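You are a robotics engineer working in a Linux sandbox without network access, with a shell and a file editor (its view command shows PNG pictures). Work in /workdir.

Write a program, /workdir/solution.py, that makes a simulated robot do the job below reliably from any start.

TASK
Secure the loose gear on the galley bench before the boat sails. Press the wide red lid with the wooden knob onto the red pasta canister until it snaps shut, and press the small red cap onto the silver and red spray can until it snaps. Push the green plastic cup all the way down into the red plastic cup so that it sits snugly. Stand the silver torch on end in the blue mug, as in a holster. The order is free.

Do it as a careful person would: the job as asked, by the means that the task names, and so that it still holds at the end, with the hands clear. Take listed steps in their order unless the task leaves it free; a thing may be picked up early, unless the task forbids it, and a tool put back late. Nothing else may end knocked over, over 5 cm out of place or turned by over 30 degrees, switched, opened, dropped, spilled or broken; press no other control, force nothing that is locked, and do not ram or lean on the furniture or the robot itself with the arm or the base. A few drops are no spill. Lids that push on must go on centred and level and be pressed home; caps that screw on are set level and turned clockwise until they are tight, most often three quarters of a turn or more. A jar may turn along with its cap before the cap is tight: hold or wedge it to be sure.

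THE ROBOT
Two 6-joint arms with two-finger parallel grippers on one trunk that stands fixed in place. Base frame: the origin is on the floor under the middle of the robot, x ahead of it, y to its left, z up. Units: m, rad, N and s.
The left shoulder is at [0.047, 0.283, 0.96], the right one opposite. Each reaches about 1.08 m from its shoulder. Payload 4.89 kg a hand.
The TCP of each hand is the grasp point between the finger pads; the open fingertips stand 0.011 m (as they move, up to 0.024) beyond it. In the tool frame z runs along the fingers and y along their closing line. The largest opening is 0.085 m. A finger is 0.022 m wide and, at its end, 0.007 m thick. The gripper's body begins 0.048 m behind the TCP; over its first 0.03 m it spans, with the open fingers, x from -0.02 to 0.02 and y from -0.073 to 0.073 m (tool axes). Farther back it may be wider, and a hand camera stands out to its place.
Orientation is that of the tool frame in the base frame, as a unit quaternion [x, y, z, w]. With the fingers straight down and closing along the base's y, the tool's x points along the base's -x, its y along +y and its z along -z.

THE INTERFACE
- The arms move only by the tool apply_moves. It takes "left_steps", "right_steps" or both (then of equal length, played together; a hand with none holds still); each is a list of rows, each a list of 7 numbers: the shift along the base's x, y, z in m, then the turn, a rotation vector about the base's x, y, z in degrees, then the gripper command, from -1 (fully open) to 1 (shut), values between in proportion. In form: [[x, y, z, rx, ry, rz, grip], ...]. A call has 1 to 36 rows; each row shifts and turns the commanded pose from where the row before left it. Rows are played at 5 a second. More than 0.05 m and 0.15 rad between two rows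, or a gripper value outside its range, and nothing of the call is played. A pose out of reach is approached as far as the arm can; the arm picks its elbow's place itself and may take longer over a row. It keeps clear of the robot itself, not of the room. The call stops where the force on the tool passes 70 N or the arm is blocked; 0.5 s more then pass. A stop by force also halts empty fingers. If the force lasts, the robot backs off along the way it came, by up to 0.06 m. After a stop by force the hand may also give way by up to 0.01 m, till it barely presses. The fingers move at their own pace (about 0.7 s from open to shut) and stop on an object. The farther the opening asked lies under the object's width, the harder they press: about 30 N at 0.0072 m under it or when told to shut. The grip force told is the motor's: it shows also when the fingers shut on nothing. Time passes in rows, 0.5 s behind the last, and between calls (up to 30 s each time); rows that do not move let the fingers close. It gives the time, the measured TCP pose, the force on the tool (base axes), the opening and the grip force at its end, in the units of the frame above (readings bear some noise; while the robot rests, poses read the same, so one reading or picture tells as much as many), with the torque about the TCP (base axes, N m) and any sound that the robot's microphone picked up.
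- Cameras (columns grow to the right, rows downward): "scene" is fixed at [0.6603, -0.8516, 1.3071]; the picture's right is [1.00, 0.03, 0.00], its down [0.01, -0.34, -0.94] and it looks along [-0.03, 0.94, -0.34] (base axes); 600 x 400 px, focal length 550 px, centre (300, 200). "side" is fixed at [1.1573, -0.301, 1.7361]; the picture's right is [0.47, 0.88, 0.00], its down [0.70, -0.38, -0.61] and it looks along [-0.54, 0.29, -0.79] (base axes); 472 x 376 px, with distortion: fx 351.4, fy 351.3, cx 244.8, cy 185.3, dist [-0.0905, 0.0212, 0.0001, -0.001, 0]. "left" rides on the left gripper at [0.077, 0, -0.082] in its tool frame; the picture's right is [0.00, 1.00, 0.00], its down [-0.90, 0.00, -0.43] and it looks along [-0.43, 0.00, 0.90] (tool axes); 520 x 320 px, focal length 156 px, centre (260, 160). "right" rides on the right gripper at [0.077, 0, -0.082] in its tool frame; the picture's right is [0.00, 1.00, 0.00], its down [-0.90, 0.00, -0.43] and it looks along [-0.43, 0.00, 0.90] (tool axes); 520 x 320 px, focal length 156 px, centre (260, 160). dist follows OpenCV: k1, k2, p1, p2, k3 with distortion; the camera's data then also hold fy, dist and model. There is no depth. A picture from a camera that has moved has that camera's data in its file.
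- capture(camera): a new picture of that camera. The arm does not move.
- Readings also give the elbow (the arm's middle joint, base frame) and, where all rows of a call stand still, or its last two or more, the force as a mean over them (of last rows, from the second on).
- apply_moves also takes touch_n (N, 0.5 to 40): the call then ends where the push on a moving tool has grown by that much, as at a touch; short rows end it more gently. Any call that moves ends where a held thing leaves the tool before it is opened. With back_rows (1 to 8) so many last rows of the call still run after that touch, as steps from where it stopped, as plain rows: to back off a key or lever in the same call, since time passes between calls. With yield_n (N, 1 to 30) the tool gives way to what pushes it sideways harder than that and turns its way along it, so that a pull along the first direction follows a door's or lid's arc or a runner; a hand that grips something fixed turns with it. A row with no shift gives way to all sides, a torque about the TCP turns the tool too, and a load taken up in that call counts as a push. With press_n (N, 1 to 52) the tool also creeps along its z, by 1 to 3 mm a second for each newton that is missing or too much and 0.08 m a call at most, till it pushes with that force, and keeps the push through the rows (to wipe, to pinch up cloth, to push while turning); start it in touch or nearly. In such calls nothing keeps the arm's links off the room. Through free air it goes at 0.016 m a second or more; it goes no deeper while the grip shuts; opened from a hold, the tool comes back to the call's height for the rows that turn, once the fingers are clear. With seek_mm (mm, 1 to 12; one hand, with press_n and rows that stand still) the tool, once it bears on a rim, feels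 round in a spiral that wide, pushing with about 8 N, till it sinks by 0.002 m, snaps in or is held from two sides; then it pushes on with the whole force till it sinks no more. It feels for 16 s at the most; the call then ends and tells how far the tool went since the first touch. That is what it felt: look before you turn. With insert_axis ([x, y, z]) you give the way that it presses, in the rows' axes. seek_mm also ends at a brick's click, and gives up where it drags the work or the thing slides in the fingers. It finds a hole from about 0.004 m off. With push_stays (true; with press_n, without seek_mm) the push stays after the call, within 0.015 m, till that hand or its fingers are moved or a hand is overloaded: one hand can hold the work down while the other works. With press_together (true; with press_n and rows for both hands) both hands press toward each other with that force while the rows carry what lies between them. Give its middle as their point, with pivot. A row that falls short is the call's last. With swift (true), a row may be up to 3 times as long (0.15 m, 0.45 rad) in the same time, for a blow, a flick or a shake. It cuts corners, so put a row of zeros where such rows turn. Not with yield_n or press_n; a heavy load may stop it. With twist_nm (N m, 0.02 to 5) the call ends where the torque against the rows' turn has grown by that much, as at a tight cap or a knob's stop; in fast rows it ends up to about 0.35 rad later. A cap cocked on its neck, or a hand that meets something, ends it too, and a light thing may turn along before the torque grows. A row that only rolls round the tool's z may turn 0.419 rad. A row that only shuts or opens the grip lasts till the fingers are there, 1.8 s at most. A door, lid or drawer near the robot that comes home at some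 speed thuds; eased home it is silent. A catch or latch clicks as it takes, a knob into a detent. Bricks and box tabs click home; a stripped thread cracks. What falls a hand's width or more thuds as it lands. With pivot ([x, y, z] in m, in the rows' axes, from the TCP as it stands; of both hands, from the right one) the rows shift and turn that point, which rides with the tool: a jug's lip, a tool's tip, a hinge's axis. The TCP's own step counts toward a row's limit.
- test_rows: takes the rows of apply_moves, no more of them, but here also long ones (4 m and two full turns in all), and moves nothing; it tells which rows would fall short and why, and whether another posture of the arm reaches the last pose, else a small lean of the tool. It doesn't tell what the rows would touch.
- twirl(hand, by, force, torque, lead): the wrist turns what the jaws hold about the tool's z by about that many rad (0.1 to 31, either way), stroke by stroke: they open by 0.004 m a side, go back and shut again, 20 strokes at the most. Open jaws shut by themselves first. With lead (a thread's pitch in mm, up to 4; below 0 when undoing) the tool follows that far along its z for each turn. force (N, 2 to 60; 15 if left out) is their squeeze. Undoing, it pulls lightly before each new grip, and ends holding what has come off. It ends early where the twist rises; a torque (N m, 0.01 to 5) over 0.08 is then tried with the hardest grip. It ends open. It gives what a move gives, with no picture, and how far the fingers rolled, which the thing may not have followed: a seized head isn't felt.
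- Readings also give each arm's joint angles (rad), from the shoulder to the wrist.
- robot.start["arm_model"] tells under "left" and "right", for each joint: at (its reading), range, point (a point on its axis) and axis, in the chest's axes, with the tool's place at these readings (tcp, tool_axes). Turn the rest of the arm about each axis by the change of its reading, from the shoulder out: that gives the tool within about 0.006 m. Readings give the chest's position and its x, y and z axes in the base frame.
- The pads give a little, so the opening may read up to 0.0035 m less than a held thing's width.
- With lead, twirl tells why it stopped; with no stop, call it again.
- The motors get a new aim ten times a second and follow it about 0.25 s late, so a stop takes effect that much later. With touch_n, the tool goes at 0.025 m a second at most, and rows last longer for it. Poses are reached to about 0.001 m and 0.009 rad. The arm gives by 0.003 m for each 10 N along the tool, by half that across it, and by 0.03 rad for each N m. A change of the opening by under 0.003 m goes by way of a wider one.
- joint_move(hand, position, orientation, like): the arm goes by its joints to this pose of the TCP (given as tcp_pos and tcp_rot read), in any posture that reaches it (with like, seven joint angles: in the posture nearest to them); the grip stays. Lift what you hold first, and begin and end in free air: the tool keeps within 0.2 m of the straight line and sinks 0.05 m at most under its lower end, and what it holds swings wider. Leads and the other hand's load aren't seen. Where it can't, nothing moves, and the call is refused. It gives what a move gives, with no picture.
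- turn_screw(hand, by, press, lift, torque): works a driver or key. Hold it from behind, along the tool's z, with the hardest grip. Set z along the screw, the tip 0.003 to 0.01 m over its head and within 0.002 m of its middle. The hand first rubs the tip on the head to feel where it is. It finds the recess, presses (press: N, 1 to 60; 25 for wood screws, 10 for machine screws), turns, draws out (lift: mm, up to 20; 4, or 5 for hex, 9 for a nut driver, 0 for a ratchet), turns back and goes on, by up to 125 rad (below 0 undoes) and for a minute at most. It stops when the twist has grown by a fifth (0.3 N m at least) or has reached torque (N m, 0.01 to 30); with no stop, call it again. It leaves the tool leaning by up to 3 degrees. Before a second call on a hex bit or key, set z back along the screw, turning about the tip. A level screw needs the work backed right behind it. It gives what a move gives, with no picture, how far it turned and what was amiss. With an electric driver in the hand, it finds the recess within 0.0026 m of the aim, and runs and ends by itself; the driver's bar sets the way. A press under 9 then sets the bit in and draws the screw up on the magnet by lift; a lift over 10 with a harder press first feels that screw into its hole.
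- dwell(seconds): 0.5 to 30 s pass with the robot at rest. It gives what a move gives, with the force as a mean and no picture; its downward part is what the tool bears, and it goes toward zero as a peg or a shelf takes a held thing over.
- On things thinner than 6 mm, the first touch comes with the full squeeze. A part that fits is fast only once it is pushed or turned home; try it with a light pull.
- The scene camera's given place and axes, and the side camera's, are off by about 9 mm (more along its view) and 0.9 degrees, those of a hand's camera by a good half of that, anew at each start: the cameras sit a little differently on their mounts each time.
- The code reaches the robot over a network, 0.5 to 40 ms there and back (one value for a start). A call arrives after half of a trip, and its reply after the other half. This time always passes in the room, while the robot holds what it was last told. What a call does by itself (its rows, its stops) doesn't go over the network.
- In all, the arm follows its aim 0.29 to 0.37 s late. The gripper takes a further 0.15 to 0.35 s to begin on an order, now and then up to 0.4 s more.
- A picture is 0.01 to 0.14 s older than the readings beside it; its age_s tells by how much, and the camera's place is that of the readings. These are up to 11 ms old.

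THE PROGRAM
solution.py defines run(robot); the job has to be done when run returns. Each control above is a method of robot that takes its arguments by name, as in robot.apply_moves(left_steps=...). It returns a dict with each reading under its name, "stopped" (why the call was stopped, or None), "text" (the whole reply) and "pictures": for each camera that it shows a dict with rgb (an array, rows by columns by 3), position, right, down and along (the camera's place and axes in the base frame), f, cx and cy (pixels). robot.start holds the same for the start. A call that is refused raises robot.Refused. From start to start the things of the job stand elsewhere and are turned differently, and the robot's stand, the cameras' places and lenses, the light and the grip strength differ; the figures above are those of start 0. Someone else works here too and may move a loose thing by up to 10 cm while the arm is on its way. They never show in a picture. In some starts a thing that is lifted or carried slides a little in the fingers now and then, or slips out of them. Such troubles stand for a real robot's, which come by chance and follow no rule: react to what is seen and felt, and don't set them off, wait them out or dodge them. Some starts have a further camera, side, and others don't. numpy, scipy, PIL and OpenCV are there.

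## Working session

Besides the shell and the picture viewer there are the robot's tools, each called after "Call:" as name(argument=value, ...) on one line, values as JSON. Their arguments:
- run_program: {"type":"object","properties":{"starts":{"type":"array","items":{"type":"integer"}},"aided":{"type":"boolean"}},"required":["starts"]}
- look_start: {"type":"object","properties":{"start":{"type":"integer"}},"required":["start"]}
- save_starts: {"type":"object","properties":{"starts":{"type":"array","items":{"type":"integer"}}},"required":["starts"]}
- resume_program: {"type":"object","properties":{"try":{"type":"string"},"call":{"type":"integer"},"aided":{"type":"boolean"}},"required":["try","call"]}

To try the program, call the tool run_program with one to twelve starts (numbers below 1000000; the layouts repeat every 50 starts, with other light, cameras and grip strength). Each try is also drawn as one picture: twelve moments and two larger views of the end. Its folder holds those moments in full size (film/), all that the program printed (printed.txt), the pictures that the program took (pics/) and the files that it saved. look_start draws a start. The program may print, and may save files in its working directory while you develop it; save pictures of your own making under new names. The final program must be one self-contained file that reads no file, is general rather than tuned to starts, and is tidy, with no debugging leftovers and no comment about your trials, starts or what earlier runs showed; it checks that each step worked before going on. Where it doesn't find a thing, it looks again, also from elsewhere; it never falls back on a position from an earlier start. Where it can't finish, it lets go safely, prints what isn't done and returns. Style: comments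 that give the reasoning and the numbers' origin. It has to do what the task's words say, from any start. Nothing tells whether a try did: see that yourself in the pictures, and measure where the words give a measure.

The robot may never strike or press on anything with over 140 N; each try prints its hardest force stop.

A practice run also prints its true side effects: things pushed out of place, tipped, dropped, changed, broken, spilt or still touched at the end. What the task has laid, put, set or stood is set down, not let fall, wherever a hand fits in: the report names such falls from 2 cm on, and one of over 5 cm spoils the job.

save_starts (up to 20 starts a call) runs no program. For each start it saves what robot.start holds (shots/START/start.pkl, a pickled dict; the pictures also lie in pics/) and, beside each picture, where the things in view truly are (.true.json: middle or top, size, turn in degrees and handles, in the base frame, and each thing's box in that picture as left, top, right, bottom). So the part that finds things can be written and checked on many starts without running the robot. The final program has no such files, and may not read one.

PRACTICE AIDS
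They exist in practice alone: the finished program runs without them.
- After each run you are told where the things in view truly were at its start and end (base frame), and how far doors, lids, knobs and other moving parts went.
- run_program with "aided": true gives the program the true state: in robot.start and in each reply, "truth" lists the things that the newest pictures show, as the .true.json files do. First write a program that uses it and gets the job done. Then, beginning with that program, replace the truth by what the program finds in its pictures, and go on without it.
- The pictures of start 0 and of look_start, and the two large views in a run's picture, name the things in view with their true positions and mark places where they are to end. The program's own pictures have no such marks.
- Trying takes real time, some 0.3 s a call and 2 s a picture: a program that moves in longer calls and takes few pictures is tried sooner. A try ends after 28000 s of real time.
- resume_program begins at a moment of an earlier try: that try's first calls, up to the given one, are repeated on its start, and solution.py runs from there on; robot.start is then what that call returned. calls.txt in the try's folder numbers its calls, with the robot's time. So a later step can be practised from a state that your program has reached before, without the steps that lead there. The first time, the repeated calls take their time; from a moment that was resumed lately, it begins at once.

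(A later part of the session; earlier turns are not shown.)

View /workdir/v/c.png

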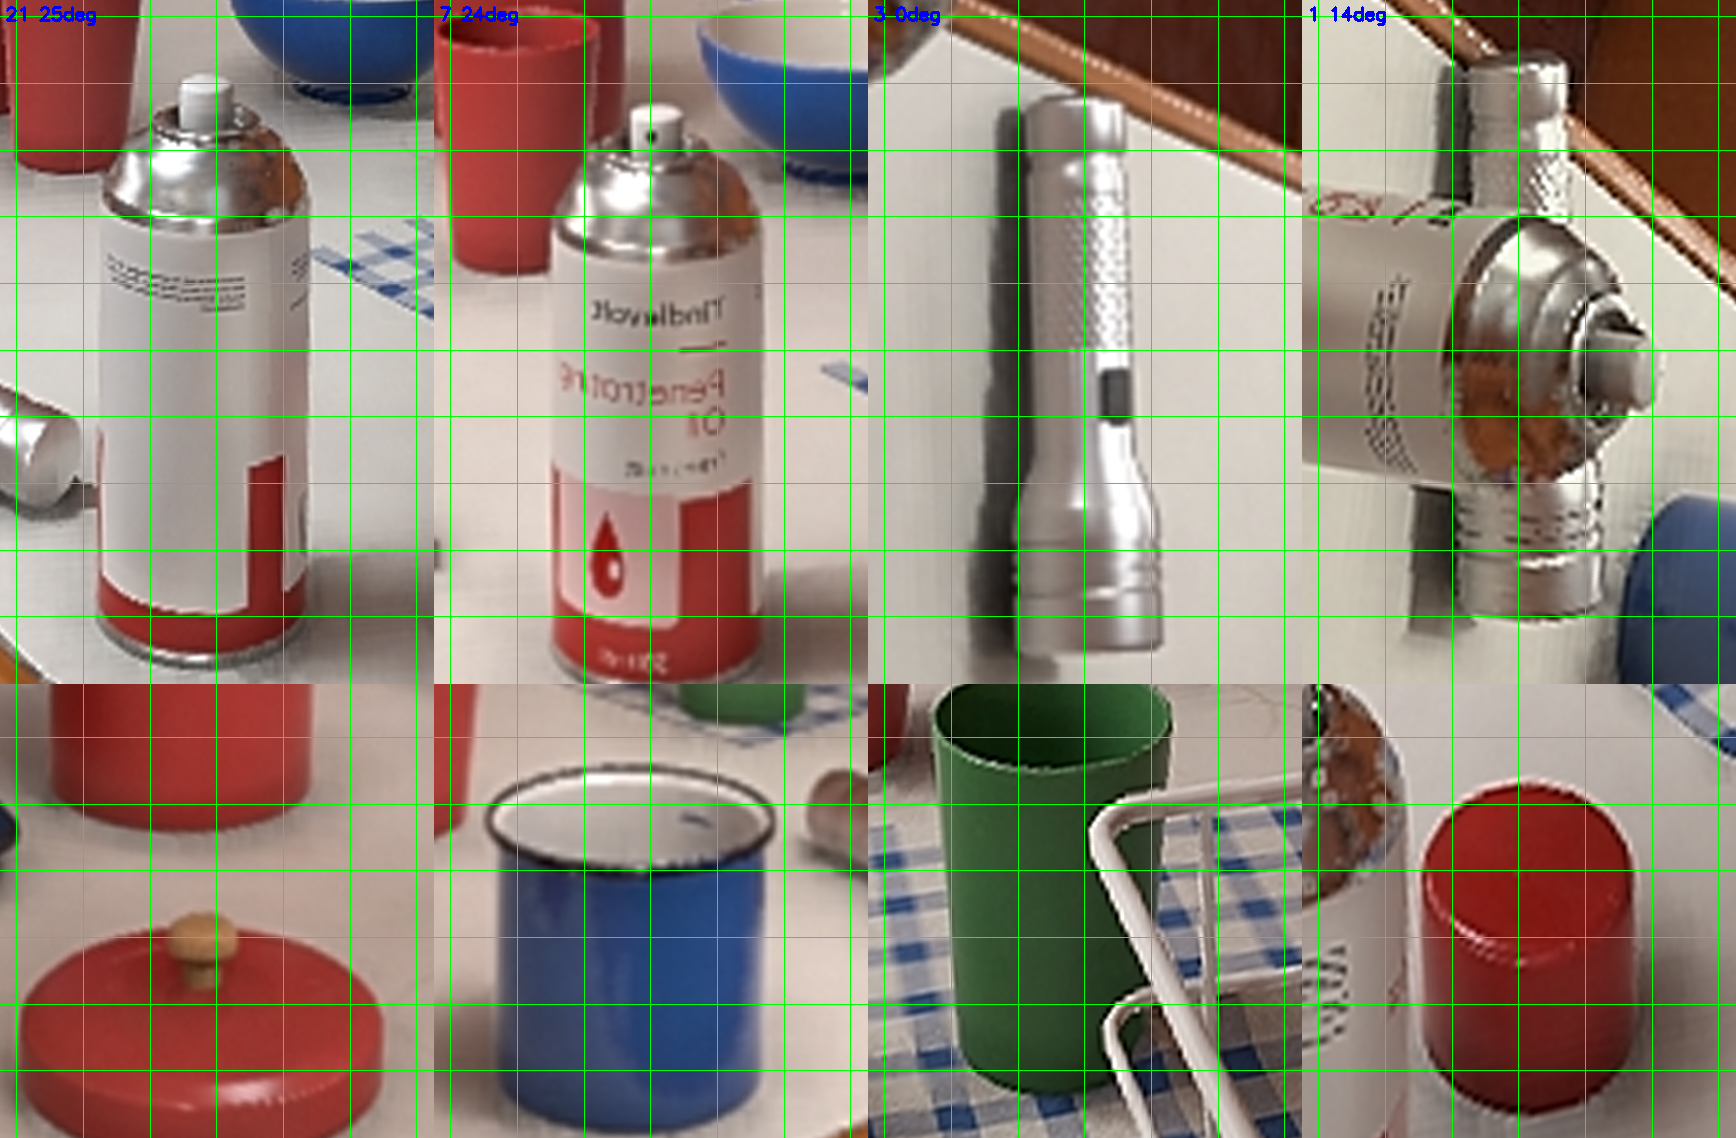

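```bash
kill -- -$(cat /tmp/bash_jobs.1000/5e1be08d0940/pid) 2>&1; cat /tmp/bash_jobs.1000/5e1be08d0940/stdout | tail -50; cat /tmp/bash_jobs.1000/5e1be08d0940/stderr | tail; cd /workdir; ls; ls src dev runs; cat src/00_head.py src/10_things.py
```

```text
bash: line 36: kill: (-1952) - No such process
runs/009_start10
   green [(([-1.,  0.]), (0.5)), (([ 7., 32.]), (0.14)), (([ -9., -32.]), (0.13))] 4.3s
   canister [(([-115., -156.]), (0.41)), (([ 5., -4.]), (0.39)), (([ 69., 156.]), (0.19))] 5.2s
   lid [(([ -2., 746.]), (0.23)), (([182., 314.]), (0.19)), (([118., 154.]), (0.19))] 4.5s
   mug [(([ 472., -106.]), (0.27)), (([  0., -10.]), (0.24)), (([ 600., -122.]), (0.23))] 4.0s
   red [(([3., 1.]), (0.48)), (([-133.,  425.]), (0.27)), (([ -69., -159.]), (0.16))] 3.9s
   cap [(([10., -2.]), (0.31)), (([  74., -578.]), (0.23)), (([ 146., -378.]), (0.19))] 2.5s
  calib [0.8396 0.4377 0.0503 0.2087 0.9022 0.8082] [([ 2.2535,  1.9415, -0.0508, -0.3776, -2.5105,  5.5812]), ([-0.5334,  3.2558, -9.6103, -7.1027,  0.2746,  9.7009])] 2.8s
   {'green': ([1.1834, 0.162 ]), 'canister': ([-113.5419, -155.5882]), 'lid': ([ -4.1149, 749.7876]), 'mug': ([ 478.2086, -110.6762]), 'red': ([ 0.2363, -0.9142]), 'cap': ([0.6001, 0.5608])}
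   can [(([ 0., -1.]), (0.37)), (([-112., -417.]), (0.19)), (([ 464., -625.]), (0.18))] 7.0s
   torch [(([7., 6.]), (0.41)), (([247., 374.]), (0.4)), (([247., 414.]), (0.38))] 139.9s
runs/009_start18
   green [(([ 4., -3.]), (0.55)), (([12., 29.]), (0.2)), (([36.,  5.]), (0.11))] 2.9s
   canister [(([-142., -110.]), (0.53)), (([ 2., -6.]), (0.45)), (([-126.,  658.]), (0.21))] 4.5s
   lid [(([ 14., 768.]), (0.28)), (([142., 104.]), (0.25)), (([278., 128.]), (0.2))] 3.4s
   mug [(([-2.,  2.]), (0.42)), (([ 342., -174.]), (0.26)), (([ 366., -150.]), (0.21))] 3.3s
   red [(([ 1., -2.]), (0.43)), (([-231.,  590.]), (0.32)), (([-135.,  -26.]), (0.18))] 3.5s
   cap [(([ 2., -4.]), (0.58)), (([  98., -628.]), (0.27)), (([-190., -444.]), (0.17))] 2.3s
  calib [0.8665 0.5021 0.0599 0.8281 0.8145 0.7642] [([-2.6001, -2.3906,  1.7044,  0.2311,  7.0422, -2.4826]), ([ 0.8189, -2.8839,  9.5869,  3.6676,  7.4144, -4.1767])] 3.0s
   {'green': ([1.0116, 0.5457]), 'canister': ([-140.914 , -107.5809]), 'lid': ([ -0.2382, 778.0433]), 'mug': ([-1.2838,  0.2225]), 'red': ([-0.946 , -0.1776]), 'cap': ([-0.2595,  1.3934])}
   can [(([2., 0.]), (0.32)), (([ 90., 232.]), (0.17)), (([ 458., -528.]), (0.17))] 5.9s
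   torch [(([2., 3.]), (0.48)), (([226., 411.]), (0.44)), (([10., 11.]), (0.42))] 123.1s
runs/009_start35
   green [(([10., -3.]), (0.5)), (([ 42., -11.]), (0.23)), (([-22.,   5.]), (0.16))] 2.7s
   canister [(([-1., -9.]), (0.43)), (([-161., -209.]), (0.34)), (([  7., 159.]), (0.21))] 4.1s
   lid [(([ 2., -8.]), (0.38)), (([  2., 752.]), (0.22)), (([ -6., -40.]), (0.21))] 2.8s
   mug [(([405., -65.]), (0.29)), (([-3., -9.]), (0.25)), (([429., -97.]), (0.2))] 2.8s
   red [(([-1., -7.]), (0.5)), (([-129.,  369.]), (0.26)), (([-161., -351.]), (0.22))] 2.7s
   cap [(([-2.,  4.]), (0.52)), (([ -10., -716.]), (0.26)), (([ -50., -764.]), (0.2))] 1.5s
  calib [0.8638 0.9065 0.949  0.1989 0.865  0.7588] [([ 5.1578, -1.8954,  7.897 ,  5.381 ,  4.611 ,  2.6294]), ([ 2.56  ,  6.473 , -1.5297, -3.5876,  5.2905,  1.6107])] 2.0s
   {'green': ([-1.1505,  1.9231]), 'canister': ([0.4555, 1.1949]), 'lid': ([0.015 , 0.0197]), 'mug': ([415.8286, -58.5211]), 'red': ([-0.7398,  1.5594]), 'cap': ([-1.4705,  1.9282])}
   can [(([ 1., -3.]), (0.3)), (([249., 229.]), (0.19)), (([377., -67.]), (0.15))] 4.7s
   torch [(([-3.,  0.]), (0.45)), (([5., 8.]), (0.39)), (([149., 400.]), (0.37))] 118.8s
runs/009_start5
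   green [(([3., 1.]), (0.41)), (([  3., -31.]), (0.13)), (([35.,  9.]), (0.09))] 3.0s
   canister [(([6., 1.]), (0.57)), (([-242.,  -87.]), (0.43)), (([-250.,  665.]), (0.24))] 4.4s
   lid [(([-4., -6.]), (0.38)), (([ 20., 770.]), (0.25)), (([ -4., -38.]), (0.19))] 2.9s
   mug [(([444.,  30.]), (0.28)), (([  4., -10.]), (0.21)), (([188., 822.]), (0.19))] 2.7s
   red [(([-2.,  6.]), (0.5)), (([-90., 382.]), (0.36)), (([ -98., -330.]), (0.26))] 2.4s
   cap [(([0., 6.]), (0.61)), (([  -8., -714.]), (0.34)), (([-8., 38.]), (0.19))] 1.5s
  calib [0.8607 0.86   0.8843 0.2063 0.848  0.672 ] [([ 3.6059, -4.0752,  2.1761,  0.8619, -0.8335, -1.5287]), ([-1.1748, -4.4177,  4.9211, -0.7915, -4.7875, 13.1977])] 2.0s
   {'green': ([0.9232, 0.3775]), 'canister': ([ 0.8867, -0.4259]), 'lid': ([ 0.0929, -0.1439]), 'mug': ([433.6559,  21.1247]), 'red': ([0.7042, 0.3196]), 'cap': ([-0.5908,  2.0276])}
   can [(([1., 1.]), (0.36)), (([  25., -463.]), (0.15)), (([201., 185.]), (0.15))] 4.7s
   torch [(([7., 0.]), (0.45)), (([175., 448.]), (0.41)), (([199., 472.]), (0.4))] 150.3s
crop.py
dev
hand.py
mont.py
pics
runs
shots
solution.py
src
start0
summ.py
v
dev:
base.py
collect.py
ev.py
kin.py
m0.pkl
vis0.py

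runs:
004_start3
005_start3
006_start3
007_start3
008_start4
009_start10
009_start18
009_start35
009_start5

src:
00_head.py
10_things.py
20_vision.py
"""Secure the loose gear on the galley bench: two snap lids, two cups and a torch.

Every thing of the job is a solid of revolution of known profile.  The hand
cameras find the things by their outlines, and the same outlines calibrate the
cameras' mounts.  Each step then chooses a hand and a grasp that reach and keep
clear, looks again on the way in, measures the thing in the fingers, sets it
down by touch and presses it home.

Units are m, rad and N; places are in the base frame.
"""
from dataclasses import dataclass
from itertools import combinations, product

import cv2
import numpy as np
from scipy import ndimage
from scipy.spatial.transform import Rotation

BENCH = 0.86                      # height of the bench top
UP = np.array([0.0, 0.0, 1.0])
HANDS = ("left", "right")


def unit(v):
    return v / np.maximum(np.linalg.norm(v, axis=-1, keepdims=True), 1e-9)


def dot(a, b):
    return np.sum(a * b, axis=-1)


def ramp(x, low, high):
    """0 below low, 1 above high and linear between."""
    return np.clip((x - low) / (high - low), 0.0, 1.0)


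def turn(rotation_vector):
    return Rotation.from_rotvec(rotation_vector).as_matrix()


def level(angle):
    """The horizontal direction at this angle from the base's x."""
    angle = np.asarray(angle, float)
    return np.stack([np.cos(angle), np.sin(angle), np.zeros_like(angle)], axis=-1)


def bearing(v):
    return np.arctan2(v[1], v[0])


# ---------------------------------------------------------------- the things

class Kind:
    """A solid of revolution.  The profile lists (height, radius) in mm from its foot.

    creases are the profile's corners that show as a line whenever they face the camera.
    """

    def __init__(self, name, colour, profile, creases=(), hollow_colour=True):
        self.name, self.colour, self.creases = name, colour, creases
        self.same_inside = hollow_colour
        self.z, self.r = np.array(profile, float).T / 1000
        self.height, self.radius = self.z[-1], self.r.max()
        # Outward normals (axial, radial) of the foot, each band of the wall and the top.
        walls = unit(np.c_[-np.diff(self.r), np.diff(self.z)])
        self.normals = np.vstack([[-1, 0], walls, [1, 0]])


CANISTER = Kind("pasta canister", "red", [(0, 52.5), (135, 53)], creases=(1,), hollow_colour=False)
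LID = Kind("canister lid", "red", [(0, 55.5), (13, 55.5), (18, 51), (26, 5), (32, 5),
                                    (35, 9.5), (39, 10.5), (43, 7)])
CAN = Kind("spray can", None, [(0, 32), (124, 32), (137, 27), (146, 16), (150, 16),
                               (150.1, 8), (162, 7.5)], creases=(1, 4))
CAP = Kind("spray can cap", "red", [(0, 33), (42, 32.5), (46, 29)])
RED_CUP = Kind("red cup", "red", [(0, 25), (5, 27.5), (100, 36.3)], creases=(2,))
GREEN_CUP = Kind("green cup", "green", [(0, 25), (5, 27.5), (100, 36.3)], creases=(2,))
MUG = Kind("blue mug", "blue", [(0, 37), (6, 40), (78, 42.5)], creases=(2,), hollow_colour=False)
TORCH = Kind("torch", None, [(0, 22), (40, 22), (62, 15), (167, 15)])


@dataclass
class Thing:
    kind: Kind
    foot: np.ndarray      # middle of the foot (of the torch: of its lens)
    axis: np.ndarray      # unit vector from the foot to the top

    def at(self, height):
        return self.foot + height * self.axis

    @property
    def middle(self):
        return self.at(self.kind.height / 2)

    @property
    def upright(self):
        return self.axis[2] > 0.9

    def moved(self, rotation, shift):
        """The same thing after x -> rotation @ x + shift."""
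        return Thing(self.kind, rotation @ self.foot + shift, rotation @ self.axis)

    def distance(self, points):
        """Distance of points from the surface, negative inside; hollows count as solid."""
        offset = points - self.foot
        z = offset @ self.axis
        radial = np.sqrt(np.maximum(dot(offset, offset) - z * z, 0.0))
        beside = radial - np.interp(z, self.kind.z, self.kind.r)
        beyond = np.maximum(-z, z - self.kind.height)
        outside = np.hypot(np.maximum(beside, 0), np.maximum(beyond, 0))
        return outside + np.minimum(np.maximum(beside, beyond), 0)


def resting(kind, places, yaws=None):
    """Feet and axes of things with their middles over these places: upright, or lying along yaws."""
    middles = np.c_[places, np.full(len(places), BENCH)]
    if yaws is None:
        return middles, np.tile(UP, (len(places), 1))
    # A lying thing rests on the line that touches its profile on both sides of its middle.
    slopes = np.linspace(-0.15, 0.15, 61)
    heights = np.max(kind.r - slopes[:, None] * (kind.z - kind.height / 2), axis=1)
    axes = unit(level(yaws) + slopes[heights.argmin()] * UP)
    return middles + heights.min() * UP - kind.height / 2 * axes, axes


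def outline(kind, feet, axes, eye, gap):
    """The outlines that an eye sees of many placements of a kind, a point about every gap.

    Gives, for each placement and point: the point, the outward normal of the plane
    through the eye and the outline there, whether the point lies on the outline at
    all, and whether the surface just inside of it is the outer wall (or a closed top).
    """
    to_eye = eye - feet
    above = dot(to_eye, axes)[:, None]
    e1 = to_eye - above * axes
    away = np.maximum(np.linalg.norm(e1, axis=1), 1e-6)[:, None]
    e1 = e1 / away
    e2 = np.cross(axes, e1)
    parts = []

    def add(z, r, phi, tangent, shown, wall):
        """tangent is (axial, radial, round); it runs counterclockwise as the eye sees it."""
        parts.append(np.broadcast_arrays(z, r, phi, *tangent, shown, wall))

    # A corner of the profile is on the outline where only one of its two faces is seen.
    for i, (z, r) in enumerate(zip(kind.z, kind.r)):
        lower, upper = kind.normals[i], kind.normals[i + 1]
        if lower[1] * upper[0] - lower[0] * upper[1] < 0:
            continue                                     # a groove hides behind its faces
        count = max(8, int(2 * np.pi * r / gap))
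        phi = (np.arange(count) + 0.5) * 2 * np.pi / count
        sees_lower, sees_upper = (n[1] * (away * np.cos(phi) - r) + n[0] * (above - z) > 0
                                  for n in (lower, upper))
        shown = (sees_lower != sees_upper) | (sees_lower & (i in kind.creases))
        add(z, r, phi, (0.0, 0.0, np.where(sees_lower, -1.0, 1.0)), shown,
            sees_lower | (i < len(kind.z) - 1) | kind.same_inside)
    # A band of the wall is on the outline along the two lines where the sight grazes it.
    for i, (nz, nr) in enumerate(kind.normals[1:-1]):
        dz, dr = kind.z[i + 1] - kind.z[i], kind.r[i + 1] - kind.r[i]
        count = int(round(dz / gap))
        share = (np.arange(count) + 0.5) / max(count, 1)
        cosine = (kind.r[i] - nz * (above - kind.z[i]) / nr) / away
        for side in (1, -1):
            add(kind.z[i] + share * dz, kind.r[i] + share * dr, side * np.arccos(np.clip(cosine, -1, 1)),
                (side * dz, side * dr, 0.0), np.abs(cosine) < 1, True)
    z, r, phi, axial, radial, around, shown, wall = (np.concatenate(p, axis=1) for p in zip(*parts))
    which = np.nonzero(shown)[0]
    z, r, phi, axial, radial, around = (a[shown][:, None] for a in (z, r, phi, axial, radial, around))
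    axis, e1, e2 = axes[which], e1[which], e2[which]
    outward = np.cos(phi) * e1 + np.sin(phi) * e2
    points = feet[which] + z * axis + r * outward
    tangents = axial * axis + radial * outward + around * (np.cos(phi) * e2 - np.sin(phi) * e1)
    return which, points, np.cross(points - eye, tangents), wall[shown]
```

```bash
cd /workdir; cat src/20_vision.py; cat dev/ev.py; cat /tmp/t1.py; cat dev/kin.py dev/base.py
```

```text
# ---------------------------------------------------------------- pictures

def finger_reach(opening):
    """How far the fingertips stand beyond the TCP: 0.011 m wide open, 0.024 m shut."""
    return 0.024 - 0.013 * (opening / 0.085) ** 2.5


class Mount:
    """How far a hand camera truly sits from where it is said to, in its own axes."""

    def __init__(self):
        self.error = np.zeros(6)       # shift, rotation vector


class View:
    """A picture of a hand camera, with what the searches need of it."""

    def __init__(self, picture, mount, tcp, tool, opening):
        self.mount, self.tcp, self.tool = mount, tcp, tool
        self.told_eye = np.array(picture["position"], float)
        self.told_axes = np.array([picture[k] for k in ("right", "down", "along")], float).T
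        self.focal = picture["f"]
        self.centre = np.array([picture["cx"], picture["cy"]]) - 0.5   # pixels count from their middles

        # The bench is the bright, nearly grey part of any picture: it sets white.
        rgb = picture["rgb"].astype(np.float32)
        grey = rgb[(rgb.min(axis=2) > 0.7 * rgb.max(axis=2)) & (rgb.max(axis=2) > 90)]
        red, green, blue = cv2.split(rgb / (np.median(grey, axis=0) if len(grey) > 500 else 200.0))
        self.tones = cv2.merge([(red + green + blue) / 3, red - green, blue - green])
        value = np.maximum(np.maximum(red, green), blue) + 0.05
        self.colours = {
            # Varnished wood is as far from grey as the red things, but has more green than blue.
            "red": ramp((red - green) / value, 0.15, 0.4) * ramp((blue - green) / value, -0.22, -0.1),
            "green": ramp((green - np.maximum(red, blue)) / value, 0.05, 0.2),
            "blue": ramp((blue - red) / value, 0.1, 0.3),
            None: ramp(np.abs(red - blue) / value + np.abs(red - green) / value, 0.8, 0.4),
        }
        self.clear = self.without_hand(opening)

    @property
    def eye(self):
        return self.told_eye + self.told_axes @ self.mount.error[:3]

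    @property
    def axes(self):
        return self.told_axes @ turn(self.mount.error[3:])

    def project(self, points):
        local = (points - self.eye) @ self.axes
        return self.focal * local[..., :2] / np.maximum(local[..., 2:], 1e-3) + self.centre

    def without_hand(self, opening):
        """1 where the picture shows the room, 0 on the own fingers and on the border."""
        half, tip = opening / 2, finger_reach(opening)
        # Each part is the hull of rectangles (half width in x, y from, y to, z) in the tool frame.
        pad = [(0.012, half, half + 0.008, tip), (0.014, half, half + 0.016, tip - 0.038)]
        links = [(0.019, half - 0.004, half + 0.022, tip - 0.038), (0.02, 0.006, 0.075, -0.085)]
        palm = [(0.021, 0.0, 0.03, -0.068), (0.038, 0.0, 0.038, -0.085)]
        clear = np.zeros(self.tones.shape[:2], np.uint8)
        clear[3:-3, 3:-3] = 1
        for part, side in product((pad, links, palm), (1, -1)):
            corners = np.array([(x, side * y, z) for w, y0, y1, z in part for x in (-w, w) for y in (y0, y1)])
            pixels = self.project(self.tcp + corners @ self.tool.T)
            cv2.fillConvexPoly(clear, cv2.convexHull(np.clip(pixels, -3000, 3000).astype(np.int32)), 0)
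        return cv2.erode(clear, np.ones((5, 5), np.uint8))

    def trace(self, kind, feet, axes, gap):
        """The outlines as this picture shows them: placement, point, pixel, outward pixel direction, wall."""
        which, points, normals, wall = outline(kind, feet, axes, self.eye, gap)
        pixels = self.project(points)
        seen = pick(self.clear, pixels) > 0
        return which[seen], points[seen], pixels[seen], unit(normals[seen] @ self.axes[:, :2]), wall[seen]


def pick(image, pixels):
    """The nearest pixels' values; beyond the picture, those of its border."""
    column = np.clip(pixels[..., 0] + 0.5, 0, image.shape[1] - 1).astype(int)
    row = np.clip(pixels[..., 1] + 0.5, 0, image.shape[0] - 1).astype(int)
    return image[row, column]


def sample(image, pixels):
    """Values between the pixels, for a 2D array of places."""
    return cv2.remap(image, pixels.astype(np.float32), None, cv2.INTER_CUBIC, borderMode=cv2.BORDER_REPLICATE)


def likeness(kind, feet, axes, views, slack):
    """For each placement, how well the pictures show the kind there, from 0 to 1.

    slack is how many pixels the outline may be off.  A coloured thing has its colour inside
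    the outline and not outside.  A silver one is told by tones that change across the
    outline more than along it, which the checked cloth and the wire rack do not give.
    """
    total, count = np.zeros(len(feet)), np.zeros(len(feet))
    for view in views:
        which, _, pixels, out, wall = view.trace(kind, feet, axes, gap=0.014)
        colour = cv2.GaussianBlur(view.colours[kind.colour], (0, 0), slack / 2)
        inside = pick(colour, pixels - slack * out)
        if kind.colour:
            score, weight = inside - pick(colour, pixels + slack * out), wall
        else:
            tones = cv2.GaussianBlur(view.tones, (0, 0), slack / 2)
            across, along = (ramp(np.linalg.norm(pick(tones, pixels + d) - pick(tones, pixels - d), axis=1), 0, 0.2)
                             for d in (slack * out, slack * out[:, ::-1] * [1, -1]))
            score, weight = (across - along) * (0.5 + 0.5 * inside), np.ones(len(which))
        total += np.bincount(which, score * weight, len(feet))
        count += np.bincount(which, weight, len(feet))
    # Placements that the pictures show little of can't be sure.
    return total / np.maximum(count, 0.5 * np.percentile(count, 90) + 1)


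def edges(view, thing, others, reach):
    """Looks for the thing's edge within reach pixels of each outline point that nothing hides.

    Gives the points, their outward pixel directions, how far out the edge lies and how sure it is.
    """
    _, points, pixels, out, _ = view.trace(thing.kind, thing.foot[None], thing.axis[None], gap=0.003)
    rays = points[:, None] + np.linspace(0.02, 0.9, 30)[:, None] * (view.eye - points)[:, None]
    free = np.ones(len(points), bool)
    for other in others:
        if other.kind is not thing.kind:
            free &= other.distance(rays).min(axis=1, initial=1.0) > 0.002
    points, pixels, out = points[free], pixels[free], out[free]
    if not len(points):
        return points, out, np.zeros(0), np.zeros(0)
    step = 0.25
    offsets = np.arange(-reach - 2, reach + 2 + step, step)
    tones = sample(view.tones, pixels[:, None] + offsets[:, None] * out[:, None])
    # Shadows and gloss shift a coloured thing's brightness edge, but not its colour edge.
    weights = [0.35 if thing.kind.colour else 1.0, 1.0, 1.0]
    slope = np.linalg.norm(ndimage.gaussian_filter1d(tones, 0.6 / step, axis=1, order=1) * weights, axis=2) / step
    peaks = (slope > np.roll(slope, 1, axis=1)) & (slope >= np.roll(slope, -1, axis=1)) & (np.abs(offsets) <= reach)
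    merit = peaks * slope * np.exp(-0.5 * (offsets / reach) ** 2)
    rows, best = np.arange(len(points)), np.clip(merit.argmax(axis=1), 1, len(offsets) - 2)
    before, top, after = (slope[rows, best + k] for k in (-1, 0, 1))
    vertex = np.clip(0.5 * (before - after) / np.minimum(before - 2 * top + after, -1e-9), -1, 1)
    return points, out, offsets[best] + step * vertex, ramp(merit[rows, best], 0.01, 0.05)


def fit(things, views, others=(), spread=None, mounts=(), reaches=(5, 3, 2, 2, 2)):
    """Moves the things, and the given camera mounts, till the outlines lie on the pictures' edges.

    spread is how far a thing may be from its given pose (three shifts, three turns); by
    default it keeps its height and lean, as on the bench.  Gives each thing's support: the
    share of its outline that then has an edge within a pixel.
    """
    spread = [0.05, 0.05, 0, 0, 0, 0.5] if spread is None else spread
    mount_spread = [0.005] * 3 + [0.008] * 3           # as told: about 5 mm and half a degree
    scale = np.array(list(spread) * len(things) + mount_spread * len(mounts))
    gone = np.concatenate([np.zeros(6 * len(things))] + [m.error / mount_spread for m in mounts])
    for reach in reaches:
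        slopes, misses, weights, owners = [], [], [], []
        for view, (k, thing) in product(views, enumerate(things)):
            points, out, miss, sure = edges(view, thing, [*things, *others], reach)
            # How the outline moves along its normal, in pixels, as the point moves in space.
            axes, rays = view.axes, points - view.eye
            local = rays @ axes
            push = view.focal / local[:, 2:] * np.c_[out, -dot(out, local[:, :2]) / local[:, 2]] @ axes.T
            slope = np.zeros((len(points), len(scale)))
            slope[:, 6 * k:6 * k + 6] = np.c_[push, np.cross(points - thing.middle, push)]
            if view.mount in mounts:
                m = 6 * (len(things) + mounts.index(view.mount))
                slope[:, m:m + 6] = -np.c_[push @ axes, np.cross(rays, push) @ axes]
            slopes.append(slope * scale), misses.append(miss), weights.append(sure), owners.append([k] * len(miss))
        slope, miss, sure, owner = (np.concatenate(a) for a in (slopes, misses, weights, owners))
        step = np.zeros(len(scale))
        for width in reach * np.array([1.0, 0.5, 0.3, 0.25]):      # Cauchy weights, ever narrower
            weighted = slope.T * sure / (1 + ((miss - slope @ step) / width) ** 2)
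            step = np.linalg.solve(weighted @ slope + np.eye(len(scale)), weighted @ miss - gone)
        gone += step
        changes = (step * scale).reshape(-1, 6)
        for thing, change in zip(things, changes):
            middle = thing.middle + change[:3]
            thing.axis = turn(change[3:]) @ thing.axis
            thing.foot = middle - thing.kind.height / 2 * thing.axis
        for mount, change in zip(mounts, changes[len(things):]):
            mount.error += change
    good = sure * (np.abs(miss - slope @ step) < 1.0)
    return [good[owner == k].sum() / max(np.sum(owner == k), 25) for k in range(len(things))]


def search(kind, views, low, high, others=(), lying=False, slack=2.0):
    """The likeliest placements of a kind between two corners of the bench, best first, with their likeness."""
    xs, ys = (np.arange(a, b, 0.008) for a, b in zip(low, high))
    places = np.stack(np.meshgrid(xs, ys), axis=-1).reshape(-1, 2)
    middles = np.c_[places, np.full(len(places), BENCH + min(kind.radius, kind.height / 2))]
    possible = np.ones(len(places), bool)
    for other in others:
        if other.kind is not kind:
            possible &= other.distance(middles) > 0.01
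    yaws = None
    if lying:
        # Trying every yaw is dear, so skip what most pictures show as bare bench or another colour.
        filled = [pick(view.colours[kind.colour] * (1 - bare(view)), view.project(middles)) for view in views]
        possible &= np.mean(filled, axis=0) > 0.3
        yaws = np.tile(np.radians(np.arange(0, 360, 7.5)), possible.sum())
    places = np.repeat(places[possible], 48 if lying else 1, axis=0)
    feet, axes = resting(kind, places, yaws)
    batches = [slice(i, i + 40000) for i in range(0, len(feet), 40000)]
    scores = np.concatenate([likeness(kind, feet[b], axes[b], views, slack) for b in batches] + [[]])
    found = []
    while len(found) < 3 and scores.max(initial=0) > 0:
        best = scores.argmax()
        found.append((Thing(kind, feet[best], axes[best]), scores[best]))
        scores[(np.linalg.norm(places - places[best], axis=1) < 0.03) & (axes @ axes[best] > 0)] = 0
    return found


def bare(view):
    """1 where the picture is bright, grey and smooth like the empty bench."""
    brightness = view.tones[..., 0]
    spread = cv2.morphologyEx(cv2.GaussianBlur(brightness, (0, 0), 0.8), cv2.MORPH_GRADIENT, np.ones((5, 5)))
    plain = np.abs(view.tones[..., 1:]).max(axis=2) < 0.1
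    return (plain & (brightness > 0.55) & (spread < 0.08)).astype(np.float32)


import sys,glob,pickle,time,numpy as np
exec(''.join(open(f).read() for f in sorted(glob.glob('/workdir/src/*.py'))))
np.set_printoptions(precision=2,suppress=True,linewidth=200)
sys.path.insert(0,'/workdir/dev'); import vis0
K=dict(green=GREEN_CUP,canister=CANISTER,lid=LID,mug=MUG,red=RED_CUP,cap=CAP,can=CAN,torch=TORCH)
def load(d):
    V0,T=vis0.load(d); L=pickle.load(open(d+'/log.pkl','rb')); M={h:Mount() for h in HANDS}
    def mk(e):
        h=e['cam'];r=e['read']; v=View(e['pic'],M[h],np.array(r[h+'_tcp_pos']),Rotation.from_quat(r[h+'_tcp_rot']).as_matrix(),r[h+'_gripper_width']); v.tag=e['tag']; v.hand=h; v.rgb=e['pic']['rgb']; v.opening=r[h+'_gripper_width']; return v
    TT={}
    for k,p in T.items():
        f,a=resting(K[k],p[None,:2],np.array([p[2]+np.pi]) if k=='torch' else None); TT[k]=Thing(K[k],f[0],a[0])
    return [mk(e) for e in L],TT,M
def draw(v,things,sc=2):
    im=v.rgb[:,:,::-1].copy(); im[v.clear==0,0]=150
    im=cv2.resize(im,None,fx=sc,fy=sc,interpolation=cv2.INTER_CUBIC)
    for t in things:
        _,P,uv,out,wall=v.trace(t.kind,t.foot[None],t.axis[None],0.005)
        for u,o,w in zip(uv,out,wall):
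            a=(u+.5)*sc-.5; cv2.line(im,tuple(np.round(a).astype(int)),tuple(np.round(a+3*o).astype(int)),(0,255,0) if w else (0,255,255),1)
    return im
exec(open('/workdir/dev/ev.py').read())
for d in sorted(glob.glob('runs/009*')):
    V,T,M=load(d); S=[v for v in V if v.tag=='survey']; found={}
    print(d)
    for k in K:
        if k=='can':
            t=time.time(); sup=fit(list(found.values()),S,mounts=list(M.values()),reaches=(8,6,4,3,2,2,2)); print('  calib',np.array(sup),[m.error*1000 for m in M.values()],'%.1fs'%(time.time()-t))
            print('  ',{k:((found[k].middle-T[k].middle)[:2]*1000) for k in found if k in T})
            for v in V: v.clear=v.without_hand(v.opening)
        t=time.time(); c=search(K[k],S,(0.42,-0.56),(1.12,0.66),found.values(),lying=k=='torch',slack=3 if K[k].colour else 2)
        found[k]=c[0][0]
        print('  ',k,[((t.middle-T[k].middle)[:2]*1000 if k in T else t.middle,round(s,2)) for t,s in c],'%.1fs'%(time.time()-t))
cv2.imwrite('v/c.png',np.vstack([np.hstack([draw(v,found.values(),1.7) for v in S[i:i+2]]) for i in(2,6)]))
def ik(hand,p,R):
    p=np.array(p,float); R=np.array(R,float)
    m=np.array([1,-1 if hand=='left' else 1,1.])
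    p=p*m; x=R[:,0]*m; z=R[:,2]*m
    W=p-0.242*z-[0.06,-0.42,0.96]
    d=0.134; rho=np.hypot(W[0],W[1])
    if rho<d: return None
    q1=np.arctan2(W[1],W[0])-np.arcsin(d/rho)
    e=np.array([np.cos(q1),np.sin(q1),0]); n=np.array([-e[1],e[0],0])
    q6=np.arccos(z@n); a=np.cross(z,n); a/=np.linalg.norm(a)
    V=W-0.1*a; r,h=V@e,V[2]
    c=(r*r+h*h-0.425**2-0.392**2)/(2*0.425*0.392)
    if abs(c)>1: return None
    q4=np.arccos(c); q2=np.arctan2(r,h)-np.arctan2(0.392*np.sin(q4),0.425+0.392*c)
    phi=np.arctan2(-a[2],a@e); q5=(q2+q4-phi+1.3)%(2*np.pi)-1.3
    q7=np.arctan2(-x@np.cross(z,a),-x@a)
    return np.array([q1,q2,q4,q5,q6,q7])
import numpy as np, pickle, time
from scipy.spatial.transform import Rotation as Rot
np.set_printoptions(precision=4,suppress=True,linewidth=200)
def toolR(azim,tilt,roll=0.0):
    """fingers lean by tilt toward azimuth; roll=0 has the camera on the near(-azim) side"""
    R0=np.array([[-1,0,0],[0,1,0],[0,0,-1.]])
    return Rot.from_euler('z',azim).as_matrix()@Rot.from_euler('y',-tilt).as_matrix()@R0@Rot.from_euler('z',roll).as_matrix()
class X:
    def __init__(s,robot):
        s.r=robot; s.last=robot.start; s.grip={'left':-1,'right':-1}; s.log=[]
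        s.cmd={h:s.pose(h) for h in('left','right')}
    def pose(s,h): return np.array(s.last[h+'_tcp_pos']),Rot.from_quat(s.last[h+'_tcp_rot']).as_matrix()
    def rows(s,h,p,R,step=0.04,ang=0.14):
        p0,R0=s.cmd[h]; s.cmd[h]=(np.array(p,float),R); d=np.array(p)-p0; rv=Rot.from_matrix(R@R0.T).as_rotvec()
        n=int(max(1,np.ceil(np.linalg.norm(d)/step),np.ceil(np.linalg.norm(rv)/ang)))
        return [list(d/n)+list(np.degrees(rv/n))+[s.grip[h]] for _ in range(n)]
    def call(s,h,rows,tag='',**kw):
        t=time.time()
        s.last=s.r.apply_moves(**{h+'_steps':rows},**kw)
        L=s.last
        print(tag,h,'t',L['clock'],'p',L[h+'_tcp_pos'],'F',L[h+'_wrist_force'],'T',L[h+'_ft_torque'],'w',L[h+'_gripper_width'],L[h+'_grasp_force'],'stop',L['stopped'],{k:v for k,v in L.items() if not (k.startswith(('left','right','chest')) or k in('text','stopped','clock','truth','pictures'))})
        return L
    def move(s,h,p,R=None,step=0.04,tag='',settle=2,**kw):
        if R is None: R=s.cmd[h][1]
        rows=s.rows(h,p,R,step)+[[0]*6+[s.grip[h]]]*settle
        for i in range(0,len(rows),36): s.call(h,rows[i:i+36],tag,**kw)
        if s.last['stopped']: s.cmd[h]=(s.pose(h)[0],R)
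        return s.last
    def setgrip(s,h,g):
        s.grip[h]=g; return s.call(h,[[0,0,0,0,0,0,g]],'grip')
    def snap(s,cam,tag):
        t=time.time(); L=s.r.capture(camera=cam); s.truth=L.get('truth')
        s.log.append(dict(tag=tag,cam=cam,pic=dict(L['pictures'][cam]),truth=s.truth,read={k:v for k,v in s.last.items() if k!='pictures'}))
        return L
    def save(s,name='log.pkl'): pickle.dump(s.log,open(name,'wb'))
def thing(truth,name,size=None):
    return [t for t in truth if t['name']==name and (size is None or abs(t['size'][0]-size)<0.003)]

def show(x,*names):
    for t in x.truth:
        if t['name'] in names: print('   truth',t['name'],t.get('centre'),t.get('tilt'),t.get('foot_top_z'))
def fine(x,h,p,R=None,step=0.03):
    p=np.array(p,float); R=x.cmd[h][1] if R is None else R
    x.move(h,p,R,step=step)
    for i in range(3):
        e=p-x.pose(h)[0]
        if np.linalg.norm(e)<0.0008: break
        x.move(h,x.cmd[h][0]+0.7*e,R,tag='  fix')
def creep(x,h,n,fmax,d=0.002):
    for i in range(n):
        L=x.move(h,x.cmd[h][0]-[0,0,d],settle=2,tag='down')
        if L[h+'_wrist_force'][2]>fmax or L['stopped']: break
```

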